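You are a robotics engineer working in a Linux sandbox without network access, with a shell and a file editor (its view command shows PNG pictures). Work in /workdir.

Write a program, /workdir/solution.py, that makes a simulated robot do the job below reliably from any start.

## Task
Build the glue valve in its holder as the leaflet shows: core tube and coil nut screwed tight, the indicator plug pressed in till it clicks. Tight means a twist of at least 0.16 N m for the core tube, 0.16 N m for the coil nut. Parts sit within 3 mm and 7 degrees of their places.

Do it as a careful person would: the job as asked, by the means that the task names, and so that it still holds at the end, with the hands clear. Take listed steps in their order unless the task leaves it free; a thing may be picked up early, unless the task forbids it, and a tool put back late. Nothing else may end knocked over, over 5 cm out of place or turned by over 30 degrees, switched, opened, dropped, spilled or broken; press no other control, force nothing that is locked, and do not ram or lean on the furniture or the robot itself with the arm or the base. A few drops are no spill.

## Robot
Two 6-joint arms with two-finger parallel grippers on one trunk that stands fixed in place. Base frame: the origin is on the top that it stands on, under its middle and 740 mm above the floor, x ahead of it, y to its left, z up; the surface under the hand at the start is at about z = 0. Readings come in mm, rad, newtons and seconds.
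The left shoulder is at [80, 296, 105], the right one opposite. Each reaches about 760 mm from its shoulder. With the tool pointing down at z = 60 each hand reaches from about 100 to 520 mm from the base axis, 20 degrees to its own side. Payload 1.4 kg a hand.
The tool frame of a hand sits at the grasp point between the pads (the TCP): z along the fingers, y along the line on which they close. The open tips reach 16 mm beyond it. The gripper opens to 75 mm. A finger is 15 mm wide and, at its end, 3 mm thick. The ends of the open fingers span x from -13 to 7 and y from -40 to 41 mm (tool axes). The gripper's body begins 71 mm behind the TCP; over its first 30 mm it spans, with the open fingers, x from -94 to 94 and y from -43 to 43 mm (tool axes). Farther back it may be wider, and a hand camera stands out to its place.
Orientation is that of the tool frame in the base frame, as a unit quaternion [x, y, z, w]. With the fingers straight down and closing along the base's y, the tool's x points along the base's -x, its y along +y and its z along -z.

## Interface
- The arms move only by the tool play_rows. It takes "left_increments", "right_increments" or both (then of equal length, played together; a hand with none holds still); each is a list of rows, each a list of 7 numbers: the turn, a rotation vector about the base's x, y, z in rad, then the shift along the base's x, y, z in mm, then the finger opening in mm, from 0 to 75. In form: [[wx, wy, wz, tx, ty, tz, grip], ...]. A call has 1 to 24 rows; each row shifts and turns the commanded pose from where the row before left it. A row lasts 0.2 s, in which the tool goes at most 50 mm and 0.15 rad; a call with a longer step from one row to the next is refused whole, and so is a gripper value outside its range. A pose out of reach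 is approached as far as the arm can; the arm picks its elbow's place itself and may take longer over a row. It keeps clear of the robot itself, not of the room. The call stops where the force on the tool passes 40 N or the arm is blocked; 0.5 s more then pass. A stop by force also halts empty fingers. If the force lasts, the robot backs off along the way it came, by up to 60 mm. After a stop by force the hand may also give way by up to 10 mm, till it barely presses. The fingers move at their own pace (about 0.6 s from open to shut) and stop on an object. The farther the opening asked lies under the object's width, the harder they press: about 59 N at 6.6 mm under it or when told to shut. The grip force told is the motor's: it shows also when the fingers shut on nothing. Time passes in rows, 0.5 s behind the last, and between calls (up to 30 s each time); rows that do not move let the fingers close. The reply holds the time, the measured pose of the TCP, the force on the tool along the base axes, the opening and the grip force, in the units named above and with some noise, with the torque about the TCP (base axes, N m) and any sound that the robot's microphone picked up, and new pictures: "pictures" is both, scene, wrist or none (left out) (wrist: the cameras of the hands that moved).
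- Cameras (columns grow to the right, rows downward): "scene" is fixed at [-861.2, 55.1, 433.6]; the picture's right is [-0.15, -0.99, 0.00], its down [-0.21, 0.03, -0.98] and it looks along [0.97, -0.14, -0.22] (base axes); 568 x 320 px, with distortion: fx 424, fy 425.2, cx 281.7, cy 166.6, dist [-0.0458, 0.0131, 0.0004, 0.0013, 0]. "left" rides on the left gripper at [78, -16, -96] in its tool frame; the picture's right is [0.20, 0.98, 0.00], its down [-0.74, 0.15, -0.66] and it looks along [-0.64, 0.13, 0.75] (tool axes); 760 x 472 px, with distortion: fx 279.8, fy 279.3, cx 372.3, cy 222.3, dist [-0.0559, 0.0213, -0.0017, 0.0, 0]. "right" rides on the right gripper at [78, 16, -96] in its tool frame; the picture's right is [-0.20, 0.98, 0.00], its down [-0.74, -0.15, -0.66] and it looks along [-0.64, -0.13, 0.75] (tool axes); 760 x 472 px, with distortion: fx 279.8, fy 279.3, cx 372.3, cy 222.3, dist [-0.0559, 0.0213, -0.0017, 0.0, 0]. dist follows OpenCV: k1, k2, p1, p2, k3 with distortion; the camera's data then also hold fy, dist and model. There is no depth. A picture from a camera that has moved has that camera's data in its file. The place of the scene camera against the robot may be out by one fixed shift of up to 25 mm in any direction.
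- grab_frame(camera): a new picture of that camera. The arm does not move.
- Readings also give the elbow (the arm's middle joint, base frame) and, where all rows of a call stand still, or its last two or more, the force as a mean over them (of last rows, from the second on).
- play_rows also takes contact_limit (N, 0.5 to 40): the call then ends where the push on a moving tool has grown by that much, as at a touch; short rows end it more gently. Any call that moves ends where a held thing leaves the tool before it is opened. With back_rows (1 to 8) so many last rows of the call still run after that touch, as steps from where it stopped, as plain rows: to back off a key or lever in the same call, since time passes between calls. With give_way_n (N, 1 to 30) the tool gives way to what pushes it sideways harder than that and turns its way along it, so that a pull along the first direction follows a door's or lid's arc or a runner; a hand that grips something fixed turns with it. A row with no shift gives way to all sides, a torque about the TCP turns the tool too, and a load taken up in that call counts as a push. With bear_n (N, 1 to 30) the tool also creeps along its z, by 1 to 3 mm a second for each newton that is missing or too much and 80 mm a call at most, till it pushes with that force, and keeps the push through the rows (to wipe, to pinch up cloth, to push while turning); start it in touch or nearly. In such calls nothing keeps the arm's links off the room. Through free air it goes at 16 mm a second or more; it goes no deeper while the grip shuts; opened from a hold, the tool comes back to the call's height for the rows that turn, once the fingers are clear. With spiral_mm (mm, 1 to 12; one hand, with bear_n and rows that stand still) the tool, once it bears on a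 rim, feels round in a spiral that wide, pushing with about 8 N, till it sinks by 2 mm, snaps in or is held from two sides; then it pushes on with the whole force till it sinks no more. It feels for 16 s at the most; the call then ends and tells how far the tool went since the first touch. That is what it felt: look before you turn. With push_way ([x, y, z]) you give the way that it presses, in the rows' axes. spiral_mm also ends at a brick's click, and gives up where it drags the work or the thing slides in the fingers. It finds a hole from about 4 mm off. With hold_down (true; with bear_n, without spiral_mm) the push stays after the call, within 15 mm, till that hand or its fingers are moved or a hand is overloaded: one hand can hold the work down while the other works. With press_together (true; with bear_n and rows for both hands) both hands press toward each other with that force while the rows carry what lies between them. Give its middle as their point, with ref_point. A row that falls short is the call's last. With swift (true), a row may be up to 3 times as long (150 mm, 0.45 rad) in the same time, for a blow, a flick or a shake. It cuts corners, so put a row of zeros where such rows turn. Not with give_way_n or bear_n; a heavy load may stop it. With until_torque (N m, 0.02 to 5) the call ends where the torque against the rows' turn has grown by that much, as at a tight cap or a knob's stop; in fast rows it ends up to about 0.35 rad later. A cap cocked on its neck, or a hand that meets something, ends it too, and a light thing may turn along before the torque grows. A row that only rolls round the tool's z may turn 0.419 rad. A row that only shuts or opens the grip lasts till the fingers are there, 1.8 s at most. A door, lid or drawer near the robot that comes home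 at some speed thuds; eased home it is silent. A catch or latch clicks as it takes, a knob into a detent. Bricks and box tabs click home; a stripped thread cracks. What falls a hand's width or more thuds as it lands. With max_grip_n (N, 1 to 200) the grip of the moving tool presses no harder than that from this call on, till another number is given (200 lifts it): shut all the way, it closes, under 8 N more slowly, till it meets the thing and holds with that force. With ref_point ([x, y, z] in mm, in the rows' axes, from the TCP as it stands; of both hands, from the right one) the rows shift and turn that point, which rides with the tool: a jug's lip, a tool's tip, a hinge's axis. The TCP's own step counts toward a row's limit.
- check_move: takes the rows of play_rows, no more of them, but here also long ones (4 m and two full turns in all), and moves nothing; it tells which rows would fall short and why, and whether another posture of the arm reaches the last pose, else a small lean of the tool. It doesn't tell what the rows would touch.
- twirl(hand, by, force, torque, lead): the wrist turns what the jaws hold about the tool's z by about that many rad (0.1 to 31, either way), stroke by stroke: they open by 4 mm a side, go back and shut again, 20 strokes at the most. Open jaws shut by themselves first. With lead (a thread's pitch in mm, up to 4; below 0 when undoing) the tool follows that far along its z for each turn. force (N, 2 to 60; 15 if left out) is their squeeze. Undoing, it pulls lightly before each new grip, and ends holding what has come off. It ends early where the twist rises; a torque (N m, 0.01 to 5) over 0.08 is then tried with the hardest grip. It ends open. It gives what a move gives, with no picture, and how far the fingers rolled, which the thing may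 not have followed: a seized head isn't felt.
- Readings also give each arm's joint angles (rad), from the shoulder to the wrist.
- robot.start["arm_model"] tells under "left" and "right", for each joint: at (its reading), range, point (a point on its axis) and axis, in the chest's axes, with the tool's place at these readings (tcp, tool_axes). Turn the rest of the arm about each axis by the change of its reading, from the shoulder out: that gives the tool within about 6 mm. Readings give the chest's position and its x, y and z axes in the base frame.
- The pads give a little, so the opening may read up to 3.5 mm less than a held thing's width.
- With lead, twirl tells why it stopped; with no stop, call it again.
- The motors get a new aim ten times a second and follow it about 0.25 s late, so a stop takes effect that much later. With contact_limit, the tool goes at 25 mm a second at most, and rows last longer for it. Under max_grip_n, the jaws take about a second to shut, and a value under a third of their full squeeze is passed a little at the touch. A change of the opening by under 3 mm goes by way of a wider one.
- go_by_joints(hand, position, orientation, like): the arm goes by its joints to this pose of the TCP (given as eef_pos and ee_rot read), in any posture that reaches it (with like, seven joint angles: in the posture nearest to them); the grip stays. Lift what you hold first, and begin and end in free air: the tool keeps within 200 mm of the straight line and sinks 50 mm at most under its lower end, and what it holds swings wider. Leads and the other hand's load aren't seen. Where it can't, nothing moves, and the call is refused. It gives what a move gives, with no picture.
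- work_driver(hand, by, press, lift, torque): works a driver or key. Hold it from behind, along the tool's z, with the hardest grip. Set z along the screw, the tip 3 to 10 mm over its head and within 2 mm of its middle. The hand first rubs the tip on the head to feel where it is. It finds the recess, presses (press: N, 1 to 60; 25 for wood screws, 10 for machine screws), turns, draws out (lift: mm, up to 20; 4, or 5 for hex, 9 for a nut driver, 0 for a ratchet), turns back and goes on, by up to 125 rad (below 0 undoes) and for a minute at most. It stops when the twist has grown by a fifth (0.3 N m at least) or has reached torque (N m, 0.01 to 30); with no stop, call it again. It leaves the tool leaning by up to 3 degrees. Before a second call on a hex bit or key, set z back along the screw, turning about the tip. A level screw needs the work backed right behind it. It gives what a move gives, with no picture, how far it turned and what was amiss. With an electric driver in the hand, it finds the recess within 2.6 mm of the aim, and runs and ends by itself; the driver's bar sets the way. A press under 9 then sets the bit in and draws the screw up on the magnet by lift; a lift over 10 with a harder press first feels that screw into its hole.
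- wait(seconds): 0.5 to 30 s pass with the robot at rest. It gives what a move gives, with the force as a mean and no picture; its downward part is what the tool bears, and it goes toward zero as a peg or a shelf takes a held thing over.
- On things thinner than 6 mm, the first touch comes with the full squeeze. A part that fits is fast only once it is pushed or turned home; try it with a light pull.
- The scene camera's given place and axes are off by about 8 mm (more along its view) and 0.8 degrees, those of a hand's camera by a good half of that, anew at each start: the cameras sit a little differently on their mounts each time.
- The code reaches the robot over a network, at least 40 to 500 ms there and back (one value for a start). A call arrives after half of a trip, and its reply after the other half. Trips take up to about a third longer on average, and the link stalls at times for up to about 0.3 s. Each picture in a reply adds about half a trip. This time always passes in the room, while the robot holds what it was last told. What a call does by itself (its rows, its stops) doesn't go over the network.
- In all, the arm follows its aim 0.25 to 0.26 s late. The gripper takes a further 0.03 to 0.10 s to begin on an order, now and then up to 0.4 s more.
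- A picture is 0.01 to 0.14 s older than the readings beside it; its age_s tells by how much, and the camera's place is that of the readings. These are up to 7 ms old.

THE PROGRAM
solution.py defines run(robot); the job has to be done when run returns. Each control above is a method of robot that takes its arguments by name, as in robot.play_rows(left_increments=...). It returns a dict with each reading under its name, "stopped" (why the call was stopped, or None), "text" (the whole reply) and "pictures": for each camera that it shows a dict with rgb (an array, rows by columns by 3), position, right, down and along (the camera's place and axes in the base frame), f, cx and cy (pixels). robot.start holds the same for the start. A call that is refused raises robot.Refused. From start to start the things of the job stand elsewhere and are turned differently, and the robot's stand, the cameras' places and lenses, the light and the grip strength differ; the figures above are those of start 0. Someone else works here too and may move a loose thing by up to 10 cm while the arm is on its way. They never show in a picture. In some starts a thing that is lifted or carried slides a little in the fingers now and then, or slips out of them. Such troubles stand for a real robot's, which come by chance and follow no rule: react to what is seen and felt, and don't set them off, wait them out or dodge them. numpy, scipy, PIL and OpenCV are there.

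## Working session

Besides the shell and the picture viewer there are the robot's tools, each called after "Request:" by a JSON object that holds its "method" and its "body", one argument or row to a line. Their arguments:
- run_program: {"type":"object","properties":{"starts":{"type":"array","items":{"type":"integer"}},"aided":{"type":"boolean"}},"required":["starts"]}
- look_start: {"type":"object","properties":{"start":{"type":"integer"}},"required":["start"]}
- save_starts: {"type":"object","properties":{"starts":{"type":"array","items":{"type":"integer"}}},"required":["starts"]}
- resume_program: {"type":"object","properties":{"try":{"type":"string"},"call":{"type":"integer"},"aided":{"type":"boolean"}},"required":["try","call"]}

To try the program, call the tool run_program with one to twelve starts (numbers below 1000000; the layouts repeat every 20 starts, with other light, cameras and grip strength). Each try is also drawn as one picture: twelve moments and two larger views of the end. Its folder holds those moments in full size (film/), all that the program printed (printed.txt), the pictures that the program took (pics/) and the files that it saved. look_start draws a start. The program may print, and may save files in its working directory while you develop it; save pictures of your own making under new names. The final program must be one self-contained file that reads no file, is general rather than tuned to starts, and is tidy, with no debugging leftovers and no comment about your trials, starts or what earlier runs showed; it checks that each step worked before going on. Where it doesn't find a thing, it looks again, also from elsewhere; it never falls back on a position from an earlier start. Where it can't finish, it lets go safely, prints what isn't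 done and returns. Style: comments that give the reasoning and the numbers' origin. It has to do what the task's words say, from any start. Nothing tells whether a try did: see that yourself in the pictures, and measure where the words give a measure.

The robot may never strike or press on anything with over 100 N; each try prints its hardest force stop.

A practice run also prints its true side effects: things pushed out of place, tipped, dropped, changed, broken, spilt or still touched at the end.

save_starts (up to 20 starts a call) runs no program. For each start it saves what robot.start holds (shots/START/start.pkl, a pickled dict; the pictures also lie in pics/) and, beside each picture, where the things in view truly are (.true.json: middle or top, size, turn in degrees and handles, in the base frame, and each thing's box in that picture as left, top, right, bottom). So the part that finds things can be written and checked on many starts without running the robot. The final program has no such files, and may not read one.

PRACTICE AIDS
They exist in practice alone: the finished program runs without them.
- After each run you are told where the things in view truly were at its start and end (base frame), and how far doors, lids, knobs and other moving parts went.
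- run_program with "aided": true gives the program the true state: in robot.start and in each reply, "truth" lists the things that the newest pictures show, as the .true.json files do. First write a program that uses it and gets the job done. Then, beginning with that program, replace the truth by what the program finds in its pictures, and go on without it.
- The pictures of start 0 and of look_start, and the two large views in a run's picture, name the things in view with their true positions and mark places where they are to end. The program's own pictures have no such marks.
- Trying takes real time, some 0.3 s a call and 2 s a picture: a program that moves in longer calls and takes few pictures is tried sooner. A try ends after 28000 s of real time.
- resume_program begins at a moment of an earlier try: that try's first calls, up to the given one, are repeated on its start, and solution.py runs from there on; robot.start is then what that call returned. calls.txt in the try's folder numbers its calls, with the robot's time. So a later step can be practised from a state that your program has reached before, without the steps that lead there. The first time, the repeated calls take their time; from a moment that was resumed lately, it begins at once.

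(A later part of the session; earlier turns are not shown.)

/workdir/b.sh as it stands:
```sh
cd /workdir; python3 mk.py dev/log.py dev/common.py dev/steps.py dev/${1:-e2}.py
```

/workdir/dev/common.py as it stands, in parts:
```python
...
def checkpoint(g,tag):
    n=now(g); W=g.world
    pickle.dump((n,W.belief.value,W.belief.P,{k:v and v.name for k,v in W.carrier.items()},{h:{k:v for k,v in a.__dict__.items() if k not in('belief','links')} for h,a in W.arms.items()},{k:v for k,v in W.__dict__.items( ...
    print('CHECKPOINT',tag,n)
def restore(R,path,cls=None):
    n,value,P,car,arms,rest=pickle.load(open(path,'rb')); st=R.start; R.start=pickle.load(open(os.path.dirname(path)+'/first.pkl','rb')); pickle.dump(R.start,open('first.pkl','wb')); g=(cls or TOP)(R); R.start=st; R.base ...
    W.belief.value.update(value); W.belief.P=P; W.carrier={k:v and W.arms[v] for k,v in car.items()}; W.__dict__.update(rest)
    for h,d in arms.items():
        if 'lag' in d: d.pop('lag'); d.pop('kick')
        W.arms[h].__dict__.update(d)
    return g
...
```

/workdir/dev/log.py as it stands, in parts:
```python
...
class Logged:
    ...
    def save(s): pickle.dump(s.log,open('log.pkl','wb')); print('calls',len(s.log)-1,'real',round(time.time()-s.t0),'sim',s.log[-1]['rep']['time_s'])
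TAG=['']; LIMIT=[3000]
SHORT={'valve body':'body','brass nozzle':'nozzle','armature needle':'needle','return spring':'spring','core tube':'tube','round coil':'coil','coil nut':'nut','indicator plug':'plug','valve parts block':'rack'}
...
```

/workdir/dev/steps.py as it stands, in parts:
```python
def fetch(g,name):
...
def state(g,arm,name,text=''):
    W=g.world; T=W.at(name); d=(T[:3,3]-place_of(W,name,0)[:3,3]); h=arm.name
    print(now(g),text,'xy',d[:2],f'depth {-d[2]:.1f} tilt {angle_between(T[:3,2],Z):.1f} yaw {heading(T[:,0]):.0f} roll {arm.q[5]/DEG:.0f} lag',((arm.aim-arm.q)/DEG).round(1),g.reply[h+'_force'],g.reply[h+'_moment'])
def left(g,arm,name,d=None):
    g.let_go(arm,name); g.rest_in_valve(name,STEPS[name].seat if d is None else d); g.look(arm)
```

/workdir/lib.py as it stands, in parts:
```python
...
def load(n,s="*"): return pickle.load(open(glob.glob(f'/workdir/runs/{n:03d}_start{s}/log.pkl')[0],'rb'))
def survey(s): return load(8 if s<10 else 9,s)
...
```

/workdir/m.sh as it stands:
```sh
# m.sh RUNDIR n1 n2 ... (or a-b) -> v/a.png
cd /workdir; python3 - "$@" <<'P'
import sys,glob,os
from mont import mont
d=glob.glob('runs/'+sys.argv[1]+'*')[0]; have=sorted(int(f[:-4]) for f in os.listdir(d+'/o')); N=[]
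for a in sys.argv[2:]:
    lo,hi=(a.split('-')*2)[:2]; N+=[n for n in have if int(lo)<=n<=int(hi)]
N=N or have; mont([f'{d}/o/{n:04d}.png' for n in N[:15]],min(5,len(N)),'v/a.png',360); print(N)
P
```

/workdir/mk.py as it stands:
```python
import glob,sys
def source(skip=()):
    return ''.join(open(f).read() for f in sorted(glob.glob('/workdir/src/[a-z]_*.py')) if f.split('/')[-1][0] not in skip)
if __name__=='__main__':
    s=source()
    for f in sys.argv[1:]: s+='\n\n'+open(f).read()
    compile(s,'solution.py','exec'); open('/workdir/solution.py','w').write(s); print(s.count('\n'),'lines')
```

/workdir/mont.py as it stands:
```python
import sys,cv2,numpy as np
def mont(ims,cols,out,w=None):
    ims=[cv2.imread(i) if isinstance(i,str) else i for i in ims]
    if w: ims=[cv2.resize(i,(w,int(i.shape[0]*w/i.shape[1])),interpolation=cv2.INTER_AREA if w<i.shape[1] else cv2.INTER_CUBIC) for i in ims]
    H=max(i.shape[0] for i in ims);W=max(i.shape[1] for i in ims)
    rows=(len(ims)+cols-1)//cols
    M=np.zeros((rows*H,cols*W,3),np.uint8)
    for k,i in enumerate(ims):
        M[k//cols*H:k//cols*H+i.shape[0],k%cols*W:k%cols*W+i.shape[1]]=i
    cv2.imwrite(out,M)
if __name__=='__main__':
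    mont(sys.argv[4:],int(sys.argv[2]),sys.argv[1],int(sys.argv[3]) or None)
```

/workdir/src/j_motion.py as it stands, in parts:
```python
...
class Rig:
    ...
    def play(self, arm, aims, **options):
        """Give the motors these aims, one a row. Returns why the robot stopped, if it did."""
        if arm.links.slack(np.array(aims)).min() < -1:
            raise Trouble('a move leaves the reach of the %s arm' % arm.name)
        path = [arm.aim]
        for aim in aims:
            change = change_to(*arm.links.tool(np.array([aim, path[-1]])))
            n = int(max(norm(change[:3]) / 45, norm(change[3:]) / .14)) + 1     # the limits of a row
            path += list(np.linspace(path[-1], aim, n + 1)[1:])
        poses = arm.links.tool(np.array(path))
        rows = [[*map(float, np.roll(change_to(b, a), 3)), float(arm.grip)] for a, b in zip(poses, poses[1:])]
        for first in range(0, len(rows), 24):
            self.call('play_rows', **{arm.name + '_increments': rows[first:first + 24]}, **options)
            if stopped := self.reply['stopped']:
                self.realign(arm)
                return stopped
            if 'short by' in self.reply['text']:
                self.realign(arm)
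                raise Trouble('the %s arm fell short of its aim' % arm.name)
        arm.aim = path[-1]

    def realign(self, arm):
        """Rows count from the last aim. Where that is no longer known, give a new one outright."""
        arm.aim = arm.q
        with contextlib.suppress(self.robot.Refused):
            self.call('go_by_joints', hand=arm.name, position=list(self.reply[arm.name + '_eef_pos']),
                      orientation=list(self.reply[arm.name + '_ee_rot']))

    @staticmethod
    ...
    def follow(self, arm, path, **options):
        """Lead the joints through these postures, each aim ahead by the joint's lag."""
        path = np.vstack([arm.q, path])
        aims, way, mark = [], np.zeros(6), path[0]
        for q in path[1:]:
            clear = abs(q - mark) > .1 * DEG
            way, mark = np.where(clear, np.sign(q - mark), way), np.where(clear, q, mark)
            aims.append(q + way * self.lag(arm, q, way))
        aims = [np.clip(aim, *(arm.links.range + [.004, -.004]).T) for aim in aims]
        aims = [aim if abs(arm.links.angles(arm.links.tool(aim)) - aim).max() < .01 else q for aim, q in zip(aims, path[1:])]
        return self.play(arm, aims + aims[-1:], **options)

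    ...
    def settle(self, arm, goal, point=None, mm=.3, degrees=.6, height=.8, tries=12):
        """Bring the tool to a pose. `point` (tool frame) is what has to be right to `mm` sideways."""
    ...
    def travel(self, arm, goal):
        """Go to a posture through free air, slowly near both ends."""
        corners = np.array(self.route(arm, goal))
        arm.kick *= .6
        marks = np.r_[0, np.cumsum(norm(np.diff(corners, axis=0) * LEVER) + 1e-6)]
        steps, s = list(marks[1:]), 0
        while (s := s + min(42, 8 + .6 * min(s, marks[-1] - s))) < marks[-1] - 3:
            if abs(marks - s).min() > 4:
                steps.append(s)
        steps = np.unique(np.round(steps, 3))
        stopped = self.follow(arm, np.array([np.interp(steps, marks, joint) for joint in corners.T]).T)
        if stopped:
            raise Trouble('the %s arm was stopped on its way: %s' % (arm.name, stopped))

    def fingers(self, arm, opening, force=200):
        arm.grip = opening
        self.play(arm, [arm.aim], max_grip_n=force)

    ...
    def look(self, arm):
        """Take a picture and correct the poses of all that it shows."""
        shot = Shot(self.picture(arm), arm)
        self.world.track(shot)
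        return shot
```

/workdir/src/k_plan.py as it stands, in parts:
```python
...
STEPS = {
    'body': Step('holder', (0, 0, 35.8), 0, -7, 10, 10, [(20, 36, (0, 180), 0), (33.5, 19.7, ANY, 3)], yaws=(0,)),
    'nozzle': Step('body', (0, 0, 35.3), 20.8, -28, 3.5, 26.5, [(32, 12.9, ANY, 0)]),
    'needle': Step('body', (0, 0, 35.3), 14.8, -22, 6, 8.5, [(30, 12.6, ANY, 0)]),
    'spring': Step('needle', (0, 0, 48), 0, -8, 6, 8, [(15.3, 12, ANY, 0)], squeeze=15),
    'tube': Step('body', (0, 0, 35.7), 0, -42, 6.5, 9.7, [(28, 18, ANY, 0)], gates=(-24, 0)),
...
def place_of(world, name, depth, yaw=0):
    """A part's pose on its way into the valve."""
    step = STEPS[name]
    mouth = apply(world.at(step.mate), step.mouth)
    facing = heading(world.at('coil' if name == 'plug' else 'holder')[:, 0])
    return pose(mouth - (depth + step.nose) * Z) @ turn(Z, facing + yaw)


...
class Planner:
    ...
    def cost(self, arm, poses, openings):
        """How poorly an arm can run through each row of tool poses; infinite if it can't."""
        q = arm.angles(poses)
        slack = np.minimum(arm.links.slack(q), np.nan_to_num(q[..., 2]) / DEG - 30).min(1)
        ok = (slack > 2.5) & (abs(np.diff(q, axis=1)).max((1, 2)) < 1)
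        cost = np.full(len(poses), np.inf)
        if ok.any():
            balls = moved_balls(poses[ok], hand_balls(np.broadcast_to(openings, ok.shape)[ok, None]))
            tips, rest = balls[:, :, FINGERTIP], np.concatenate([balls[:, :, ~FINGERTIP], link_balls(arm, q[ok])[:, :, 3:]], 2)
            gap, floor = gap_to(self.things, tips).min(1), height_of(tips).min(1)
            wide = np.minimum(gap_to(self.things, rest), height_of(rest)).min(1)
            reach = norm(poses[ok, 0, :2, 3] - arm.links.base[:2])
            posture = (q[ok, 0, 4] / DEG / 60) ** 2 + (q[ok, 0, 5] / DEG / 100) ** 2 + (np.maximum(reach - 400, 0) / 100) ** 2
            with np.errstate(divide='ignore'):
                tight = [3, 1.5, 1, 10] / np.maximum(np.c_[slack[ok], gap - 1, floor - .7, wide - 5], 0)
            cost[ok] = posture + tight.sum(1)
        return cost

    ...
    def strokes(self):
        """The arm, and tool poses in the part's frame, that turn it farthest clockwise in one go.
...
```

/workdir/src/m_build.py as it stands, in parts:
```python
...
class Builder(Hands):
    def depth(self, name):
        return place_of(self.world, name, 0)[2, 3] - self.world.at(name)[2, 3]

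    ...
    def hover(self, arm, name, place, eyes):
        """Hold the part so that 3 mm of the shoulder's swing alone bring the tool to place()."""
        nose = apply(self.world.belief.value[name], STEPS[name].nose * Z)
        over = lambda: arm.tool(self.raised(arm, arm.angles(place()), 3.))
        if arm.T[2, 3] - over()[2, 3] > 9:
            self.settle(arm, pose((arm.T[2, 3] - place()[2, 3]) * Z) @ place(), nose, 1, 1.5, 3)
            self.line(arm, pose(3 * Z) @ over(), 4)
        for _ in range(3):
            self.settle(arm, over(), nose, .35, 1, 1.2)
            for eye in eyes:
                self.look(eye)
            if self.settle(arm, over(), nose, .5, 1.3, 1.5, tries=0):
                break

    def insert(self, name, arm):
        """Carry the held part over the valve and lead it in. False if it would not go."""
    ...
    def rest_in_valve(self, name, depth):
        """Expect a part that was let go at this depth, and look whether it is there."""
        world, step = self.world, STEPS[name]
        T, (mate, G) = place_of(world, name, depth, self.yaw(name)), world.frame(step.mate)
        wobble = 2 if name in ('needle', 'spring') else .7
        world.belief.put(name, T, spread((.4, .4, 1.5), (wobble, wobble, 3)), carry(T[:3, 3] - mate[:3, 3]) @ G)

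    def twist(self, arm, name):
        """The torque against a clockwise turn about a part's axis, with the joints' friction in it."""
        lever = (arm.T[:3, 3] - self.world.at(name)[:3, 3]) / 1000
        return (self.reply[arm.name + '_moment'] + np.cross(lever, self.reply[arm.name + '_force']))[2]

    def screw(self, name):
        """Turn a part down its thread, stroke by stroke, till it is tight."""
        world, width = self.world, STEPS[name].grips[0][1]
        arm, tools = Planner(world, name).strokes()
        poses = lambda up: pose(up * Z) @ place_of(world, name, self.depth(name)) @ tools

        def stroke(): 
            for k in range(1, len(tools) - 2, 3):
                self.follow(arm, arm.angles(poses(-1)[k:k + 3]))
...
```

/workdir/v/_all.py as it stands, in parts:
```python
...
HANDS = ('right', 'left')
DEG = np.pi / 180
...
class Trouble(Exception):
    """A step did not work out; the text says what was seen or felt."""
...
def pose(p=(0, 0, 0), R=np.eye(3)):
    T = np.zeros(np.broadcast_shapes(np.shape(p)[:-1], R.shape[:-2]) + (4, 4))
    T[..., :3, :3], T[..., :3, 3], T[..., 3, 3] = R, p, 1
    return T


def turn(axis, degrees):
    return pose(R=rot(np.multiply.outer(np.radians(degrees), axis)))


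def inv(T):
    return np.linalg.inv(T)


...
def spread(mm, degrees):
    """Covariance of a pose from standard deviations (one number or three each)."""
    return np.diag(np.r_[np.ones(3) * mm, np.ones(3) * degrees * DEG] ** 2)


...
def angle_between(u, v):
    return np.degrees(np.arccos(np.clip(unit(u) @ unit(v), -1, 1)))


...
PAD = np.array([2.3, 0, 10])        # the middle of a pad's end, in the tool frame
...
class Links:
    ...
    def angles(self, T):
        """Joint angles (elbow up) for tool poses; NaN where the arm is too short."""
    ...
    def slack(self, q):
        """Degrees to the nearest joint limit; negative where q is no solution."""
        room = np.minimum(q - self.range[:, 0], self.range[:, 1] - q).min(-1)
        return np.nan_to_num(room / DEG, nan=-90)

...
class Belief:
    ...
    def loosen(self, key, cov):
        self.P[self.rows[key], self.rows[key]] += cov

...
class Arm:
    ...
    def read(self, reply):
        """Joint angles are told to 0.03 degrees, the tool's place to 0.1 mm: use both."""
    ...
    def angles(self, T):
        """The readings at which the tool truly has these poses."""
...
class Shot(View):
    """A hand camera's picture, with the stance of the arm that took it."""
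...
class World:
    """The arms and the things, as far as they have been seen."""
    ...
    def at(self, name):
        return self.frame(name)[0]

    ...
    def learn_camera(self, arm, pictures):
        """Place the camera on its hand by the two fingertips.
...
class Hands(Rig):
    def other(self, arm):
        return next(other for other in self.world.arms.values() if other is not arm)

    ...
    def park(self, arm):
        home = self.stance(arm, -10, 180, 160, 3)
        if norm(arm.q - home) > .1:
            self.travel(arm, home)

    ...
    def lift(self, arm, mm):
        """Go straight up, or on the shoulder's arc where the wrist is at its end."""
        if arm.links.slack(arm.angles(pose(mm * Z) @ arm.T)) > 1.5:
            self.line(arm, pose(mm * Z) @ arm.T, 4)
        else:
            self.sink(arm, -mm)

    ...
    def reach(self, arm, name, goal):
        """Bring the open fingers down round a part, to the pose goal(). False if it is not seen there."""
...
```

```bash
cd /workdir; cat > w5.py <<'E'
from lib import *
run,s,base=map(int,sys.argv[1:4]); L=load(run,s); R=[tuple(map(int,a.split('-'))) for a in sys.argv[4:]]
for i,e in enumerate(L):
    if 'pulse' in e and any(a<=i+base<=b for a,b in R):
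        h,q,aim,kick,w,q1,aim1=e['pulse']; d=(q1-q)/DEG; w=w/DEG
        if 'pulse' not in L[i-1]: print('q',q/DEG)
        print(i+base,'|'.join(f'{w[j]:5.2f} {d[j]:5.2f} k{kick[int(w[j]<0),j]/DEG:4.1f}' if w[j] else f'      {d[j]:5.2f}      ' if abs(d[j])>.04 else ' '*17 for j in range(6)))
E
python3 w5.py 27 1 612 877-903 910-934; ./m.sh 027 876-980
```

```text
q [ 35.39  48.51  49.9   77.78  -4.91 -56.5 ]
878       -0.11      | 0.69  0.52 k-0.1|      -0.09      |-0.17 -0.09 k 0.4|      -0.17      | 0.64 -0.11 k 0.7
879       -0.08      | 0.26  0.07 k 0.0|      -0.04      |       0.21      |-0.07 -0.30 k-0.1| 0.66 -0.12 k 0.7
880       -0.14      | 0.20  0.30 k 0.2|      -0.09      |-0.15  0.02 k 0.4|      -0.13      | 0.84  0.00 k 0.7
881       -0.22      |                 |-0.13 -1.22 k 0.0|       0.17      |-0.21 -0.29 k-0.3| 0.79 -0.06 k 0.7
882  0.21 -0.01 k 0.6| 0.14  0.02 k 0.1| 0.88  1.02 k 0.4|       0.26      |                 | 0.72 -0.01 k 0.7
883  0.21  0.02 k 0.7| 0.06  0.03 k 0.2|      -0.10      |-0.34 -0.06 k 0.6|                 | 0.78  0.00 k 0.7
884  0.22  0.01 k 0.7| 0.08  0.21 k 0.3|      -0.09      |-0.24 -0.07 k 0.7|                 | 0.78  0.01 k 0.7
885  0.22 -0.02 k 0.7|                 |-0.15 -1.57 k-0.2|       0.51      |                 | 0.71 -0.00 k 0.7
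886  0.22  0.06 k 0.7| 0.33  0.95 k 0.2| 0.80 -0.02 k 0.3|       0.64      |                 | 0.72 -0.13 k 0.7
887  0.23  0.13 k 0.7|-0.16 -0.00 k 0.4|      -0.50      |       0.42      |                 | 0.86  0.00 k 0.7
888  0.27  0.20 k 0.7| 0.12  0.21 k-0.0|      -0.24      |       0.40      |                 | 0.70  0.00 k 0.7
889       -0.14      |                 |      -0.57      |-0.27 -0.00 k 0.7|-0.15 -0.20 k-0.3| 0.97  0.11 k 0.7
q [ 35.02  50.83  46.38  80.17  -6.01 -56.79]
891       -0.12      | 0.11 -0.01 k-0.1| 0.37  0.95 k 0.6|       0.11      | 0.10  0.12 k 0.1| 0.89  0.07 k 0.7
892       -0.15      |                 |-0.36 -0.52 k-0.5|-0.27 -0.17 k 0.7|-0.21 -0.24 k-0.4| 0.90  0.12 k 0.7
893  0.20  0.04 k 0.7|                 | 0.15  0.15 k 0.3|-0.16 -0.21 k 0.7|                 | 0.66 -0.01 k 0.7
894  0.20 -0.00 k 0.7|                 |                 |       0.20      |                 | 0.93  0.00 k 0.7
895  0.22  0.01 k 0.7|                 |                 |                 |                 | 0.39 -0.17 k 0.7
896  0.21 -0.01 k 0.7|       0.06      | 0.08  0.35 k 0.3|-0.14 -0.21 k 0.7|                 | 0.74 -0.24 k 0.7
897  0.20 -0.01 k 0.7|                 |-0.32 -0.81 k-0.5|       0.27      |                 | 1.15  0.23 k 0.7
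898  0.21  0.02 k 0.7| 0.09  0.04 k 0.0| 0.27 -0.09 k 0.1|       0.21      |                 | 0.74  0.01 k 0.7
899  0.20  0.02 k 0.7| 0.26  0.20 k 0.1|       0.12      |                 |                 | 1.01  0.29 k 0.7
900  0.23 -0.02 k 0.7|                 |      -0.12      |       0.27      |      -0.05      | 0.27 -0.29 k 0.7
901  0.19  0.00 k 0.7|                 |      -0.10      |-0.25  0.01 k 0.6|                 | 0.73 -0.11 k 0.7
902  0.19 -0.01 k 0.7|                 | 0.11  0.06 k 0.4|-0.27 -0.23 k 0.7|                 | 0.82 -0.01 k 0.7
q [ 29.68  20.76  74.42  82.93  -5.89 -64.51]
910  0.60 -0.00 k 0.4|      -0.08      |                 |-0.59 -0.02 k 0.4|      -0.23      | 1.96  0.28 k 0.4
911  0.56  0.14 k 0.7|       0.08      |      -0.19      |-0.58  0.10 k 0.7|                 | 1.74  0.51 k 0.7
912  0.58  0.09 k 0.7| 0.09  0.46 k 0.1|      -0.31      |-0.53  0.02 k 0.7|                 | 1.22  0.00 k 0.7
913  0.57  0.21 k 0.7|-0.13 -0.00 k 0.4|      -0.26      |-0.28  0.03 k 0.7|                 | 1.23  0.11 k 0.7
914  0.35 -0.13 k 0.7|                 |      -0.30      |-0.10  0.11 k 0.7|                 | 1.12 -0.00 k 0.7
915  0.32 -0.19 k 0.7| 0.20  0.53 k-0.1| 0.07 -0.09 k 0.2|       0.93      |                 | 1.07 -0.11 k 0.7
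916  0.43  0.07 k 0.7|       0.06      |-0.23 -1.50 k-0.3|-0.58 -0.01 k 0.7|                 | 1.19 -0.00 k 0.7
917  0.45  0.13 k 0.7| 0.31  0.26 k-0.4| 0.62  0.17 k 0.4|       0.69      |                 | 1.09  0.12 k 0.7
918  0.47  0.11 k 0.7| 0.37  0.03 k-0.4|      -0.08      |-0.31  0.12 k 0.7|                 | 1.16  0.00 k 0.7
919  0.36  0.11 k 0.7| 0.38  0.73 k-0.1|      -0.19      |-0.37  0.18 k 0.7|                 | 1.15  0.12 k 0.7
920  0.25 -0.08 k 0.7|-0.24 -0.38 k 0.5|      -0.39      |-0.38  0.23 k 0.7|                 | 1.04  0.00 k 0.7
921  0.22 -0.10 k 0.7| 0.35  0.30 k-0.4|                 |-0.28  0.08 k 0.7|                 | 1.04 -0.12 k 0.7
q [ 30.1   20.03  78.21  79.39  -5.9  -63.49]
923       -0.35      | 1.15  0.87 k-0.3|      -0.65      |-0.53  0.18 k 0.7|-0.50 -0.71 k-0.2| 0.87 -0.11 k 0.7
924       -0.32      | 0.74  0.92 k-0.1|      -0.51      |       0.82      |-0.47 -0.39 k-0.4| 0.28 -0.51 k 0.7
925  0.36  0.09 k 0.7| 0.19  0.18 k-0.2|      -0.43      |-0.41  0.13 k 0.7|                 | 1.13 -0.11 k 0.7
926  0.38 -0.08 k 0.7| 0.32  0.56 k-0.2|      -0.36      |-0.16  0.23 k 0.7|                 | 1.25 -0.01 k 0.7
927  0.38 -0.13 k 0.7|                 |      -0.30      |       0.67      |                 | 0.94 -0.28 k 0.7
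928  0.48  0.01 k 0.7| 0.22  0.01 k-0.4|                 |-0.46 -0.03 k 0.7|                 | 1.56  0.28 k 0.7
929  0.49 -0.01 k 0.7| 0.23  0.28 k-0.2|      -0.22      |-0.43  0.03 k 0.7|                 | 1.38  0.00 k 0.7
930  0.48  0.02 k 0.7| 0.11  0.11 k-0.2|      -0.23      |-0.25 -0.01 k 0.7|                 | 1.38 -0.00 k 0.7
931  0.50  0.08 k 0.7| 0.16  0.05 k-0.2|      -0.08      |       0.57      |                 | 1.16 -0.00 k 0.7
932  0.51  0.23 k 0.7| 0.16 -0.03 k-0.1|                 |-0.54 -0.17 k 0.7|                 | 1.39  0.23 k 0.7
933  0.40  0.08 k 0.7| 0.20  0.22 k 0.1|                 |-0.40 -0.01 k 0.7|                 | 1.16  0.00 k 0.7
934  0.32 -0.03 k 0.7|                 |      -0.07      |-0.38  0.03 k 0.7|                 | 1.16  0.00 k 0.7
[876, 890, 904, 907, 909, 935, 948, 961, 963, 966, 979, 980]
```

View /workdir/v/a.png

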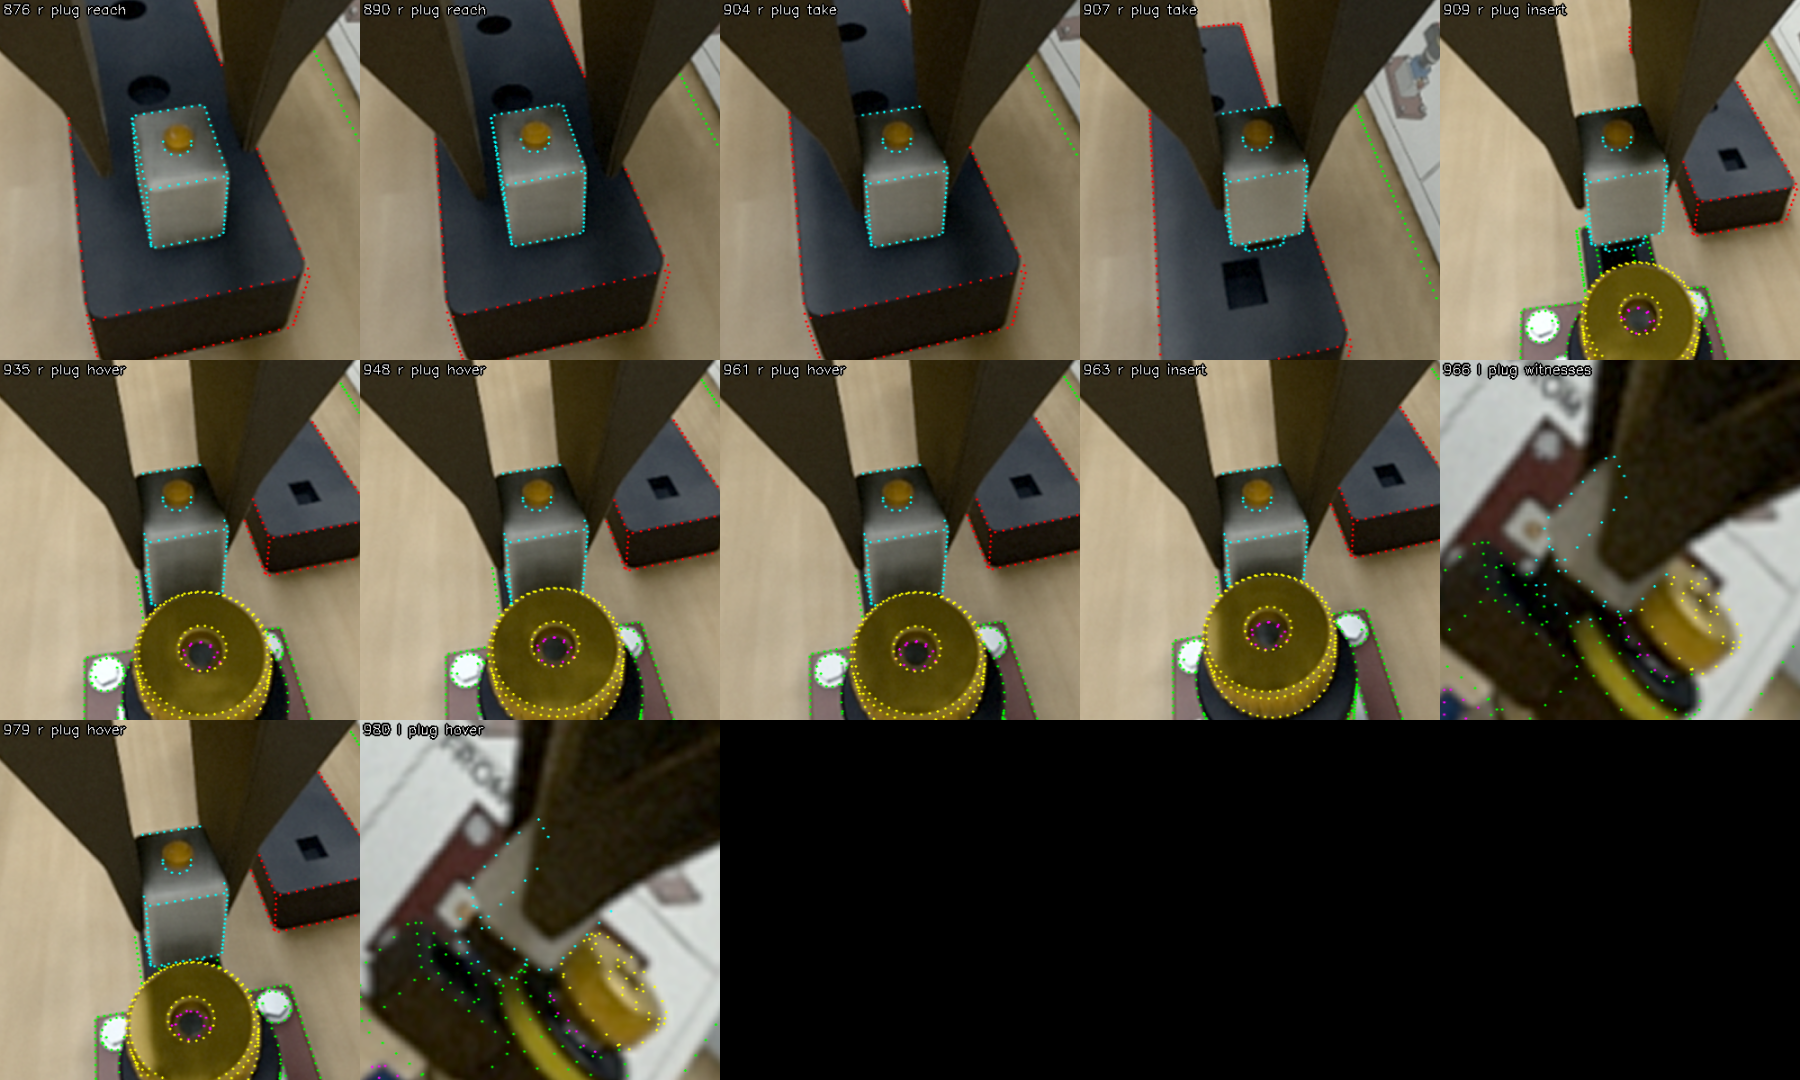

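View /workdir/v/a.png

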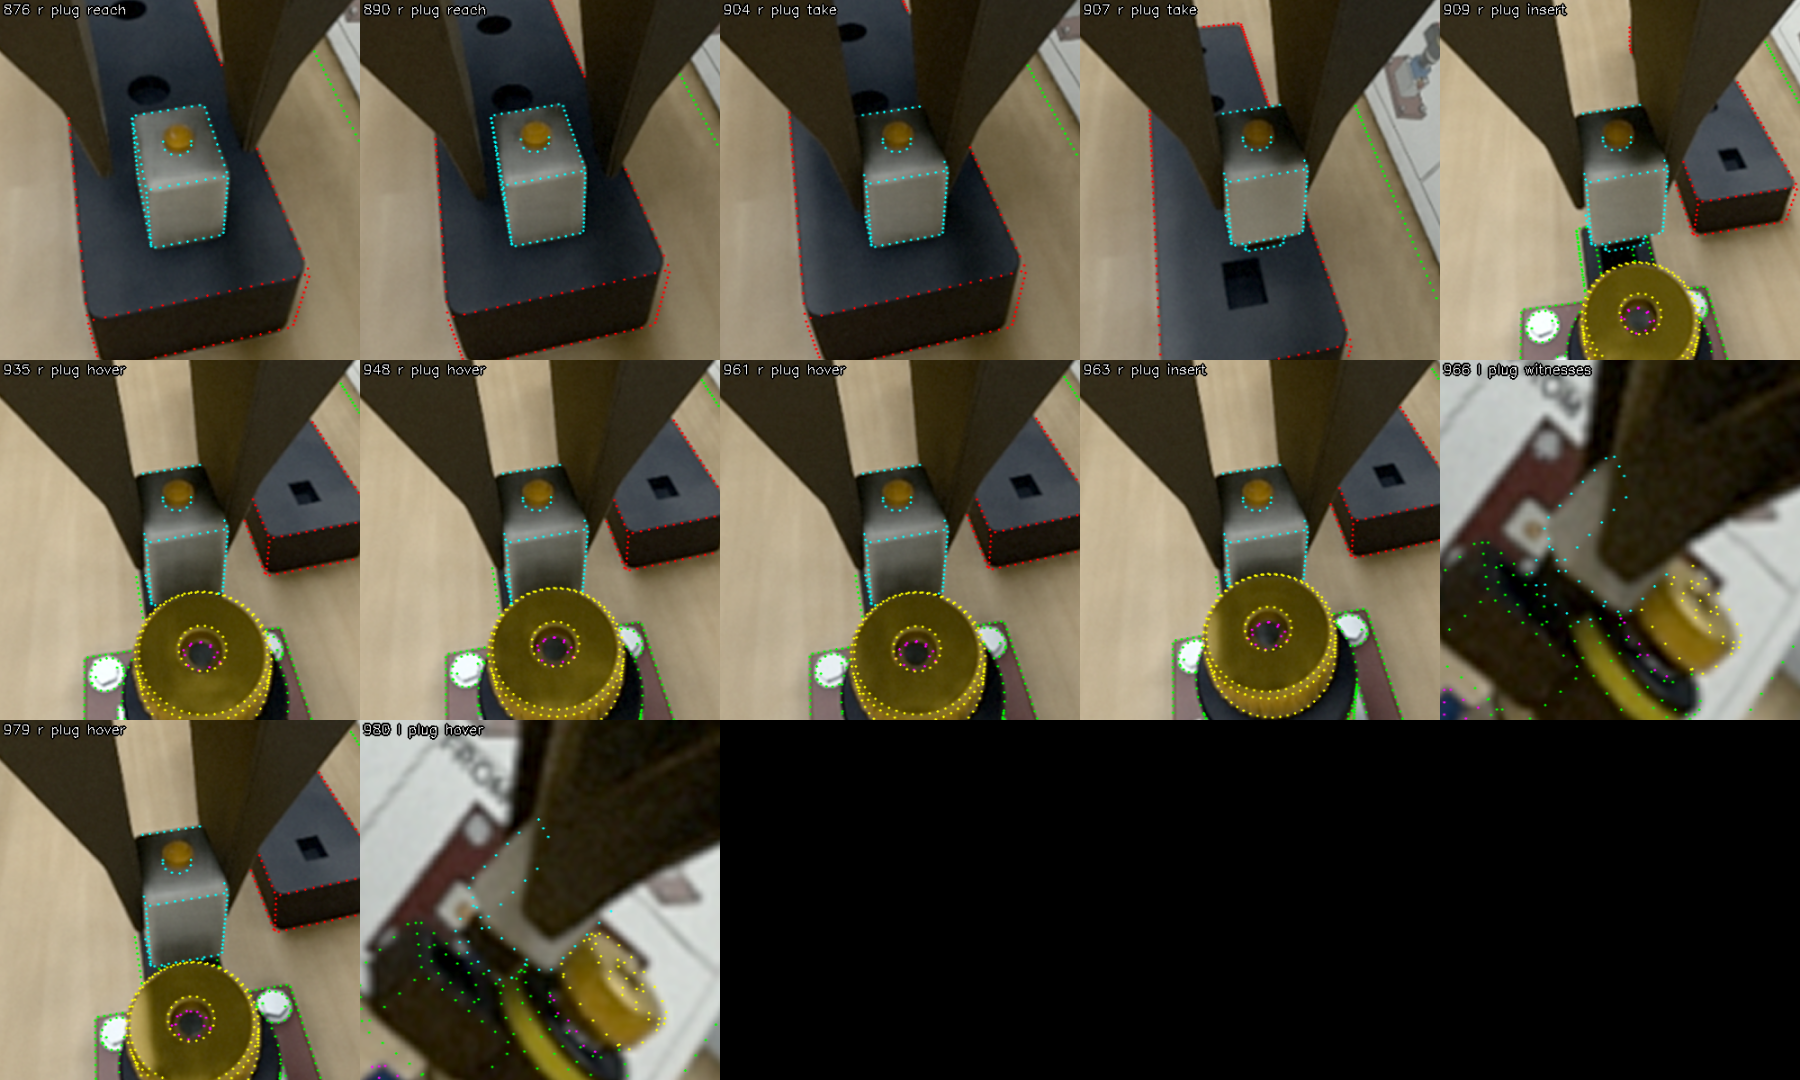

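```bash
cd /workdir; cat > w8.py <<'E'
from lib import *
for run,upto,w in((16,None,60),(17,None,60),(20,None,30),(21,None,33),(23,57,30),(25,None,70),(27,None,40)):
    L=load(run,1)[:upto]
    for a in range(0,len(L),w):
        P=[e['play'] for e in L[a:a+w] if 'play' in e and e['play'][0]=='right' and e['play'][6]=='follow']
        if len(P)<3: continue
        d=np.array([(p[3][-1]-p[4])/DEG for p in P]); way=np.array([np.sign(np.round((p[3][-1]-np.vstack([p[1],p[1],p[3]])[-4 if len(p[3])>2 else 0])/DEG/.6)) for p in P])
        f=lambda v:np.median(v) if len(v) else np.nan
        print(run,a,' '.join(f'{f(d[way[:,j]>0,j]):5.1f}/{f(d[way[:,j]<0,j]):4.1f}' for j in range(6)))
E
python3 w8.py
```

```text
20 0   0.2/-0.4   1.3/-1.2   0.7/-1.5   0.8/-0.3   0.2/-0.5   1.4/-1.4
20 30   0.2/-0.5   1.1/-1.2   0.8/-1.3   0.6/-0.4   nan/-0.9   1.2/-1.4
21 0   0.1/-0.5   1.0/-1.2   0.6/-1.0   0.5/-0.3   nan/ nan   1.2/-1.6
21 33  -0.1/-0.6   0.9/-1.3   0.7/-1.1   0.7/-0.5   nan/-0.7   1.0/-2.1
23 0  -0.1/-0.7   1.2/-1.3   0.7/-1.4   0.9/-0.6   nan/-0.7   0.5/-1.6
23 30   0.9/-0.4   1.1/-1.1   0.5/-1.1   0.4/ 0.6   nan/-1.0   3.1/-0.4
25 0   0.4/ 0.3   0.8/-1.7   1.1/-0.2   0.2/-0.9   1.3/-0.9   1.4/-0.1
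25 70   0.3/ nan   0.5/-1.3   1.1/-1.0   0.6/-1.2   0.8/ nan   1.4/ 0.2
27 0   0.3/-0.3   0.9/-1.4   1.2/-0.8   0.4/-0.9   0.8/-0.9   1.2/-1.0
27 40   0.3/-0.4   0.8/-1.3   1.0/-0.8   0.3/-0.5   1.0/-0.8   1.7/-0.5
27 80   0.3/-0.3   0.8/-1.5   1.2/-0.8   0.4/-0.6   nan/-0.9   2.0/-0.4
27 120   0.3/-0.2   0.6/-1.7   1.3/-0.6  -0.1/-0.7   1.2/ nan   2.2/-0.2
27 160   0.4/-0.2   0.7/-1.9   1.8/-0.4  -0.0/-1.0   nan/-0.9   2.3/-0.1
27 200   0.3/-0.2   0.9/-1.7   2.0/-0.0  -0.7/-1.0   nan/ nan   2.5/ 0.1
27 240   0.6/-0.3   0.6/-1.9   2.1/ 0.2  -1.3/-1.5   1.0/ nan   2.8/ nan
27 280   nan/ nan   0.8/-1.8   2.4/ nan   nan/-2.5   nan/ nan   1.8/ nan
```

```bash
cd /workdir; python3 - <<'E'
p='src/j_motion.py'; s=open(p).read()
s=s.replace('''        """Rows count from the last aim. Where that is no longer known, give a new one outright."""''',
'''        """Give the present pose as the aim.

        Rows count from the last aim, and their sum drifts from it by 0.01 degrees a call; after
        a stop it is not known at all.
        """''')
s=s.replace('''                      orientation=list(self.reply[arm.name + '_ee_rot']))
''','''                      orientation=list(self.reply[arm.name + '_ee_rot']), like=list(self.reply[arm.name + '_joint angles']))
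''')
s=s.replace('''            raise Trouble('the %s arm was stopped on its way: %s' % (arm.name, stopped))
''','''            raise Trouble('the %s arm was stopped on its way: %s' % (arm.name, stopped))
        self.realign(arm)
''')
s=s.replace('''        path = [arm.aim]
        for aim in aims:
''','''        path = [arm.aim]
        for aim in np.clip(aims, *(arm.links.range + [.006, -.006]).T):
''').replace('''        if arm.links.slack(np.array(aims)).min() < -1:''','''        if arm.links.slack(np.array(aims)).min() < -4:''')
s=s.replace('''        aims = [np.clip(aim, *(arm.links.range + [.004, -.004]).T) for aim in aims]
''','')
open(p,'w').write(s)
p='src/k_plan.py'; s=open(p).read()
s=s.replace("ok = (slack > 2.5)","ok = (slack > 3.5)").replace("np.c_[slack[ok], gap - 1","np.c_[slack[ok] - 3, gap - 1").replace("tight = [3, 1.5, 1, 10]","tight = [4, 1.5, 1, 10]")
open(p,'w').write(s)
p='src/m_build.py'; s=open(p).read()
s=s.replace('''        for _ in range(3):
            self.settle(arm, over(), nose, .35''','''        for _ in range(3):
            self.realign(arm)
            self.settle(arm, over(), nose, .35''')
a=s.index("    def screw(")
s=s[:a]+'''    def screw(self, name, squeeze):
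        """Turn a part down its thread, stroke by stroke, till it is tight."""
        world, width = self.world, STEPS[name].grips[0][1]
        arm, tools = Planner(world, name).strokes()
        axis = inv(world.at('holder')) @ place_of(world, name, 0)
        poses = lambda up: world.at('holder') @ axis @ pose((up - self.depth(name)) * Z) @ tools

        def stroke():
            for k in range(1, len(tools) - 2, 3):
                self.follow(arm, arm.angles(poses(-1)[k:k + 3]))
                yield self.twist(arm, name)

        self.park(self.other(arm))
        self.fingers(arm, width + 16)
        self.reach(arm, name, lambda: poses(0)[0])
        free, twists, readings = [list(stroke())], [0], tools
        print('idle', arm.name, angle_between(tools[0, :3, 2], -Z).round(), np.round(free[0], 2))
        tight = lambda: twists[-1] > .24 or min(twists[-2:]) > .15
        while not tight():
            if len(twists) > 170:
                raise Trouble('the %s does not get tight' % name)
            self.follow(arm, arm.angles(poses(1)[::-1]))
            self.realign(arm)
            self.look(arm)
            self.settle(arm, poses(0)[0], PAD, .8, 1.5, 1.5)
            self.fingers(arm, 0, squeeze)
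            if abs(arm.opening - width) > 4:
                raise Trouble('the fingers do not find the %s to turn it' % name)
            readings = []
            for reading, usual in zip(stroke(), np.median(free, axis=0)):
                readings.append(reading)
                twists.append(reading - usual)
                if tight():
                    break
            print('stroke', np.round(twists[-len(readings):], 2), arm.opening)
            free.append(readings)
            self.play(arm, [arm.q])
            self.fingers(arm, width + 16)
            world.belief.value[name] = pose(-len(readings) / 20 * Z) @ world.at(name)      # about 1 mm a turn
            world.belief.loosen(name, spread((.1, .1, .5), .3))
        self.lift(arm, 30)
'''
open(p,'w').write(s)
E
cat > dev/e2.py <<'E'
def run(robot):
    R=Logged(robot); LIMIT[0]=200
    try:
        g=restore(R,'/workdir/runs/027_start1/ck_nut.pkl'); W=g.world; arm=W.arms['right']; TAG[0]='nut'; g.realign(arm); arm.kick*=0; g.rest_in_valve('nut',14.3); g.look(arm)
        arm=fetch(g,'plug'); STEPS['plug'].lead=3; print(g.insert('plug',arm)); state(g,arm,'plug'); checkpoint(g,'plugin')
        for f in (4,8,12,16,22,28):
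            g.play(arm,[arm.aim]*8,bear_n=f,push_way=[0,0,-1]); t=g.reply['text']; print([l for l in t.split('\n') if not l.startswith(('left_','right_','chest','time'))]); state(g,arm,'plug',f); g.look(arm); print({k:(R.truth[k]['tilt'],R.truth[k]['yaw'],R.truth[k]['centre']) for k in ('coil',)})
            if 'click' in t: break
        checkpoint(g,'pressed'); g.realign(arm); left(g,arm,'plug')
    except Exception: traceback.print_exc()
    R.save()
E
./b.sh
```

```text
1633 lines
```

Request:
{"method": "resume_program", "body": {
  "try": "027_start1",
  "call": 869,
  "aided": true
}}

```text
start 1: the program ran to its end; ended at 1719 s after 49 calls; force stops 0; side effects: none; picture: runs/028_start1/film.png
truly, at the start (base frame, mm): valve body middle [300.0, -29.0, 18.0], turned -7.0 degrees; brass nozzle middle [322.0, -193.0, 17.0], turned -150.0 degrees; armature needle middle [388.0, 204.0, 6.0], turned -157.0 degrees; return spring middle [444.0, -7.0, 33.0], turned -88.0 degrees; round coil middle [396.0, -423.0, 18.0], turned -64.0 degrees; core tube middle [267.0, 41.0, 33.0], turned 31.0 degrees; coil nut middle [270.0, -185.0, 8.0], turned -136.0 degrees; indicator plug middle [446.0, -51.0, 39.0], turned -88.0 degrees; leaflet middle [613.0, -111.0, 133.0], turned -93.0 degrees; shim carton middle [680.0, 250.0, 26.0], turned -90.0 degrees; valve parts block middle [443.0, 15.0, 15.0], turned -88.0 degrees
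truly, at the end (base frame, mm): valve body middle [375.0, -176.0, 47.0], turned -90.0 degrees; round coil middle [375.0, -151.0, 85.0], turned -88.0 degrees; core tube middle [375.0, -164.0, 87.0], turned -15.0 degrees; coil nut middle [375.0, -161.0, 113.0], turned -124.0 degrees; indicator plug middle [374.0, -130.0, 99.0], turned -88.0 degrees; valve parts block middle [443.0, 15.0, 15.0], turned -88.0 degrees; leaflet middle [613.0, -111.0, 133.0], turned -93.0 degrees; exchange valve middle [295.0, 720.0, 23.0], turned -90.0 degrees
 -0.07, 0.03]
903 r run plug hol=0.75/1.2 plu=0.50/0.4 coi=0.67/2.2 | xy [-0.24  0.05] depth 7.4 sd [0.17 0.46 0.43] z 84.2 tilt 1.1 | true [374, -137, 101] foot 83 tilt 1 yaw -87
{'coil': (1, -87.0, [375.0, -157.0, 84.0])}
["right joints allow a turn about the tool's z of: [3.316, -0.873]"]
904 8 xy [0.17 0.3 ] depth 7.7 tilt 1.1 yaw -87 roll -65 lag [ 0.1  1.3 -0.4  0.6  0.1 -0. ] [1.6, 1.7, 9.9] [-0.19, 0.0, -0.01]
905 r run plug hol=0.73/0.9 coi=0.69/1.7 plu=0.52/0.5 | xy [-0.34  0.02] depth 7.6 sd [0.17 0.45 0.42] z 84.0 tilt 1.1 | true [374, -137, 101] foot 83 tilt 1 yaw -87
{'coil': (1, -87.0, [375.0, -157.0, 84.0])}
["right joints allow a turn about the tool's z of: [3.316, -0.873]"]
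906 12 xy [0.22 0.57] depth 8.2 tilt 0.6 yaw -87 roll -65 lag [-0.   1.8 -1.2  1.3  0.2 -0. ] [0.9, 1.4, 12.1] [-0.14, 0.03, 0.0]
907 r run plug hol=0.73/1.3 plu=0.47/0.3 coi=0.68/1.7 | xy [-0.83  0.09] depth 8.0 sd [0.17 0.45 0.42] z 83.6 tilt 0.6 | true [374, -137, 100] foot 83 tilt 1 yaw -87
{'coil': (1, -87.0, [375.0, -157.0, 84.0])}
["right joints allow a turn about the tool's z of: [3.316, -0.873]"]
908 16 xy [0.14 2.23] depth 9.3 tilt 0.4 yaw -87 roll -65 lag [-0.   2.4 -2.4  2.7  0.5 -0.1] [-0.5, 1.1, 16.0] [-0.15, 0.14, -0.04]
909 r run plug hol=0.76/1.6 plu=0.54/0.3 coi=0.42/3.1 | xy [-3.36  0.31] depth 9.1 sd [0.19 1.08 0.84] z 82.6 tilt 0.3 | true [374, -135, 100] foot 82 tilt 2 yaw -87
{'coil': (3, -88.0, [375.0, -155.0, 84.0])}
["right joints allow a turn about the tool's z of: [3.316, -0.873]"]
910 22 xy [1.28 8.45] depth 12.8 tilt 2.0 yaw -87 roll -65 lag [-0.2  3.2 -4.4  5.4  1.8 -0.4] [-1.5, 1.5, 20.6] [-0.08, 0.26, 0.04]
911 r run plug hol=0.49/1.8 coi=0.25/1.6 plu=0.25/1.2 | xy [-9.06  0.84] depth 12.4 sd [0.23 1.13 0.83] z 79.2 tilt 2.2 | true [374, -130, 98] foot 79 tilt 8 yaw -87
{'coil': (8, -88.0, [375.0, -151.0, 84.0])}
["right joints allow a turn about the tool's z of: [3.316, -0.873]"]
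912 28 xy [-0.01  9.77] depth 15.7 tilt 2.9 yaw -87 roll -64 lag [-0.2  4.2 -6.4  7.5  2.  -1. ] [-2.6, -0.9, 26.4] [-0.1, 0.41, -0.05]
913 r run plug hol=0.29/1.8 coi=0.23/1.7 plu=0.12/0.2 | xy [-10.72   1.62] depth 14.8 sd [0.35 1.16 0.85] z 76.8 tilt 3.3 | true [374, -129, 98] foot 79 tilt 9 yaw -88
{'coil': (9, -89.0, [375.0, -150.0, 84.0])}
CHECKPOINT pressed 913
918 r left plug hol=0.74/2.2 coi=0.24/0.5 plu=0.39/3.0 | xy [-0.08  0.37] depth 5.5 sd [0.26 0.38 0.66] z 86.2 tilt 0.4 | true [374, -130, 99] foot 80 tilt 7 yaw -88
calls 49 real 124 sim 1718.8
```

```bash
cd /workdir; head -c -2200 runs/028_start1/printed.txt | sed 's/ sd \[[^]]*\]//; s/hol=[^ ]* //' | cut -c1-170
```

```text
871 r run nut tub=0.50/0.4 nut=0.51/0.7 | xy [0.06 0.09] depth 13.9 z 102.7 tilt 0.2 | true [375, -170, 111] foot 103 tilt 0 yaw -125
plan plug 6.2 right lean 15.0 None
875 r reach plug plu=0.65/1.7 |  z 21.8 tilt 0.5 | true [446, -51, 39] foot 21 tilt 0 yaw -88
878 r reach plug plu=0.54/0.8 |  z 21.8 tilt 0.5 | true [446, -51, 39] foot 21 tilt 0 yaw -88
885 r reach plug plu=0.50/0.7 |  z 21.8 tilt 0.5 | true [446, -51, 39] foot 21 tilt 0 yaw -88
887 r take plug plu=0.52/0.6 |  z 21.9 tilt 0.4 | true [446, -51, 39] foot 21 tilt 0 yaw -88
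889 r take plug plu=0.47/0.7 |  z 51.1 tilt 0.5 | true [446, -51, 68] foot 50 tilt 1 yaw -88
   took True opening 17.4
892 r insert plug plu=0.42/1.0 coi=0.59/1.4 | xy [ 2.04 -2.58] depth -18.6 z 110.2 tilt 0.6 | true [371, -140, 126] foot 109 tilt 1 yaw -86
899 r hover plug plu=0.46/0.4 coi=0.62/0.6 | xy [0.24 0.16] depth -2.9 z 94.5 tilt 0.4 | true [374, -138, 111] foot 93 tilt 1 yaw -87
901 r insert plug plu=0.54/0.6 coi=0.69/2.1 | xy [-0.03 -0.23] depth 6.3 z 85.3 tilt 1.2 | true [374, -137, 102] foot 84 tilt 1 yaw -87
True
901  xy [-0.25  0.03] depth 6.3 tilt 1.2 yaw -87 roll -65 lag [ 0.   1.2 -0.   0.1  0.1 -0. ] [-0.9, 0.0, 1.2] [-0.03, 0.01, -0.04]
CHECKPOINT plugin 901
   ! 902 play_rows None | ['heard: snap'] None
["right joints allow a turn about the tool's z of: [3.316, -0.873]", 'heard: snap']
902 4 xy [-0.01  0.19] depth 7.6 tilt 1.1 yaw -87 roll -65 lag [ 0.1  1.3 -0.4  0.5  0.1 -0. ] [-1.5, 0.7, 5.7] [-0.08, -0.07, 0.03]
903 r run plug plu=0.50/0.4 coi=0.67/2.2 | xy [-0.24  0.05] depth 7.4 z 84.2 tilt 1.1 | true [374, -137, 101] foot 83 tilt 1 yaw -87
{'coil': (1, -87.0, [375.0, -157.0, 84.0])}
["right joints allow a turn about the tool's z of: [3.316, -0.873]"]
904 8 x
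```

```bash
cd /workdir
cat > rp.py <<'E'
from lib import *
import os
exec(open('dev/log.py').read().split('class Logged')[0]); SHORT={'valve body':'body','brass nozzle':'nozzle','armature needle':'needle','return spring':'spring','core tube':'tube','round coil':'coil','coil nut':'nut','indicator plug':'plug','valve parts block':'rack'}
def truth_pose(t):
    n=SHORT.get(t['name'],t['name']); c=np.array(t['centre']); R=turn(Z,t['yaw']+180*(n=='coil')); off={'body':7.3,'coil':13.5}.get(n,0)
    if t['tilt']>45: return pose(c)@R@turn(X,t['tilt'])@pose((0,0,-t['size'][2]/2))
    return pose(c)@R@pose((-off,0,-t['size'][2]/2))
def shots_of(s):
    L=survey(s); W=World(L[0]['rep']); shots=[]; P={h:[] for h in HANDS}; TR={}
    for e in L:
        for t in e['rep'].get('truth') or []: TR.setdefault(SHORT.get(t['name'],t['name']),t)
    for e in L[1:]:
        r=e['rep']
        if 'left_eef_pos' not in r: continue
        for a in W.arms.values(): a.read(r)
        for h,p in r.get('pictures',{}).items():
            if h in HANDS and W.arms[h].opening>70 and len(P[h])<6: P[h].append(p); shots.append(Shot(p,W.arms[h]))
    for h in HANDS: W.learn_camera(W.arms[h],P[h])
    return W,shots,TR
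if __name__=='__main__':
    W,shots,TR=shots_of(int(sys.argv[1])); mont([cv2.rotate(sh.rgb[:,:,::-1],cv2.ROTATE_180) for sh in shots],3,'v/a.png'); print(len(shots)); print({k:(t['centre'],t['tilt']) for k,t in TR.items()})
E
cat mont.py; python3 rp.py 6; nproc
```

```text
import sys,cv2,numpy as np
def mont(ims,cols,out,w=None):
    ims=[cv2.imread(i) if isinstance(i,str) else i for i in ims]
    if w: ims=[cv2.resize(i,(w,int(i.shape[0]*w/i.shape[1])),interpolation=cv2.INTER_AREA if w<i.shape[1] else cv2.INTER_CUBIC) for i in ims]
    H=max(i.shape[0] for i in ims);W=max(i.shape[1] for i in ims)
    rows=(len(ims)+cols-1)//cols
    M=np.zeros((rows*H,cols*W,3),np.uint8)
    for k,i in enumerate(ims):
        M[k//cols*H:k//cols*H+i.shape[0],k%cols*W:k%cols*W+i.shape[1]]=i
    cv2.imwrite(out,M)
if __name__=='__main__':
    mont(sys.argv[4:],int(sys.argv[2]),sys.argv[1],int(sys.argv[3]) or None)
12
{'body': ([173.0, 39.0, 18.0], 0), 'nozzle': ([375.0, 27.0, 17.0], 0), 'needle': ([458.0, -165.0, 11.0], 110), 'spring': ([283.0, 75.0, 33.0], 0), 'coil': ([450.0, -386.0, 18.0], 0), 'tube': ([223.0, -165.0, 33.0], 0), 'nut': ([304.0, -65.0, 8.0], 0), 'plug': ([320.0, 50.0, 39.0], 0), 'shim carton': ([304.0, 375.0, 26.0], 0), 'rack': ([265.0, 87.0, 15.0], 0), 'leaflet': ([546.0, 57.0, 133.0], 0)}
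2
```

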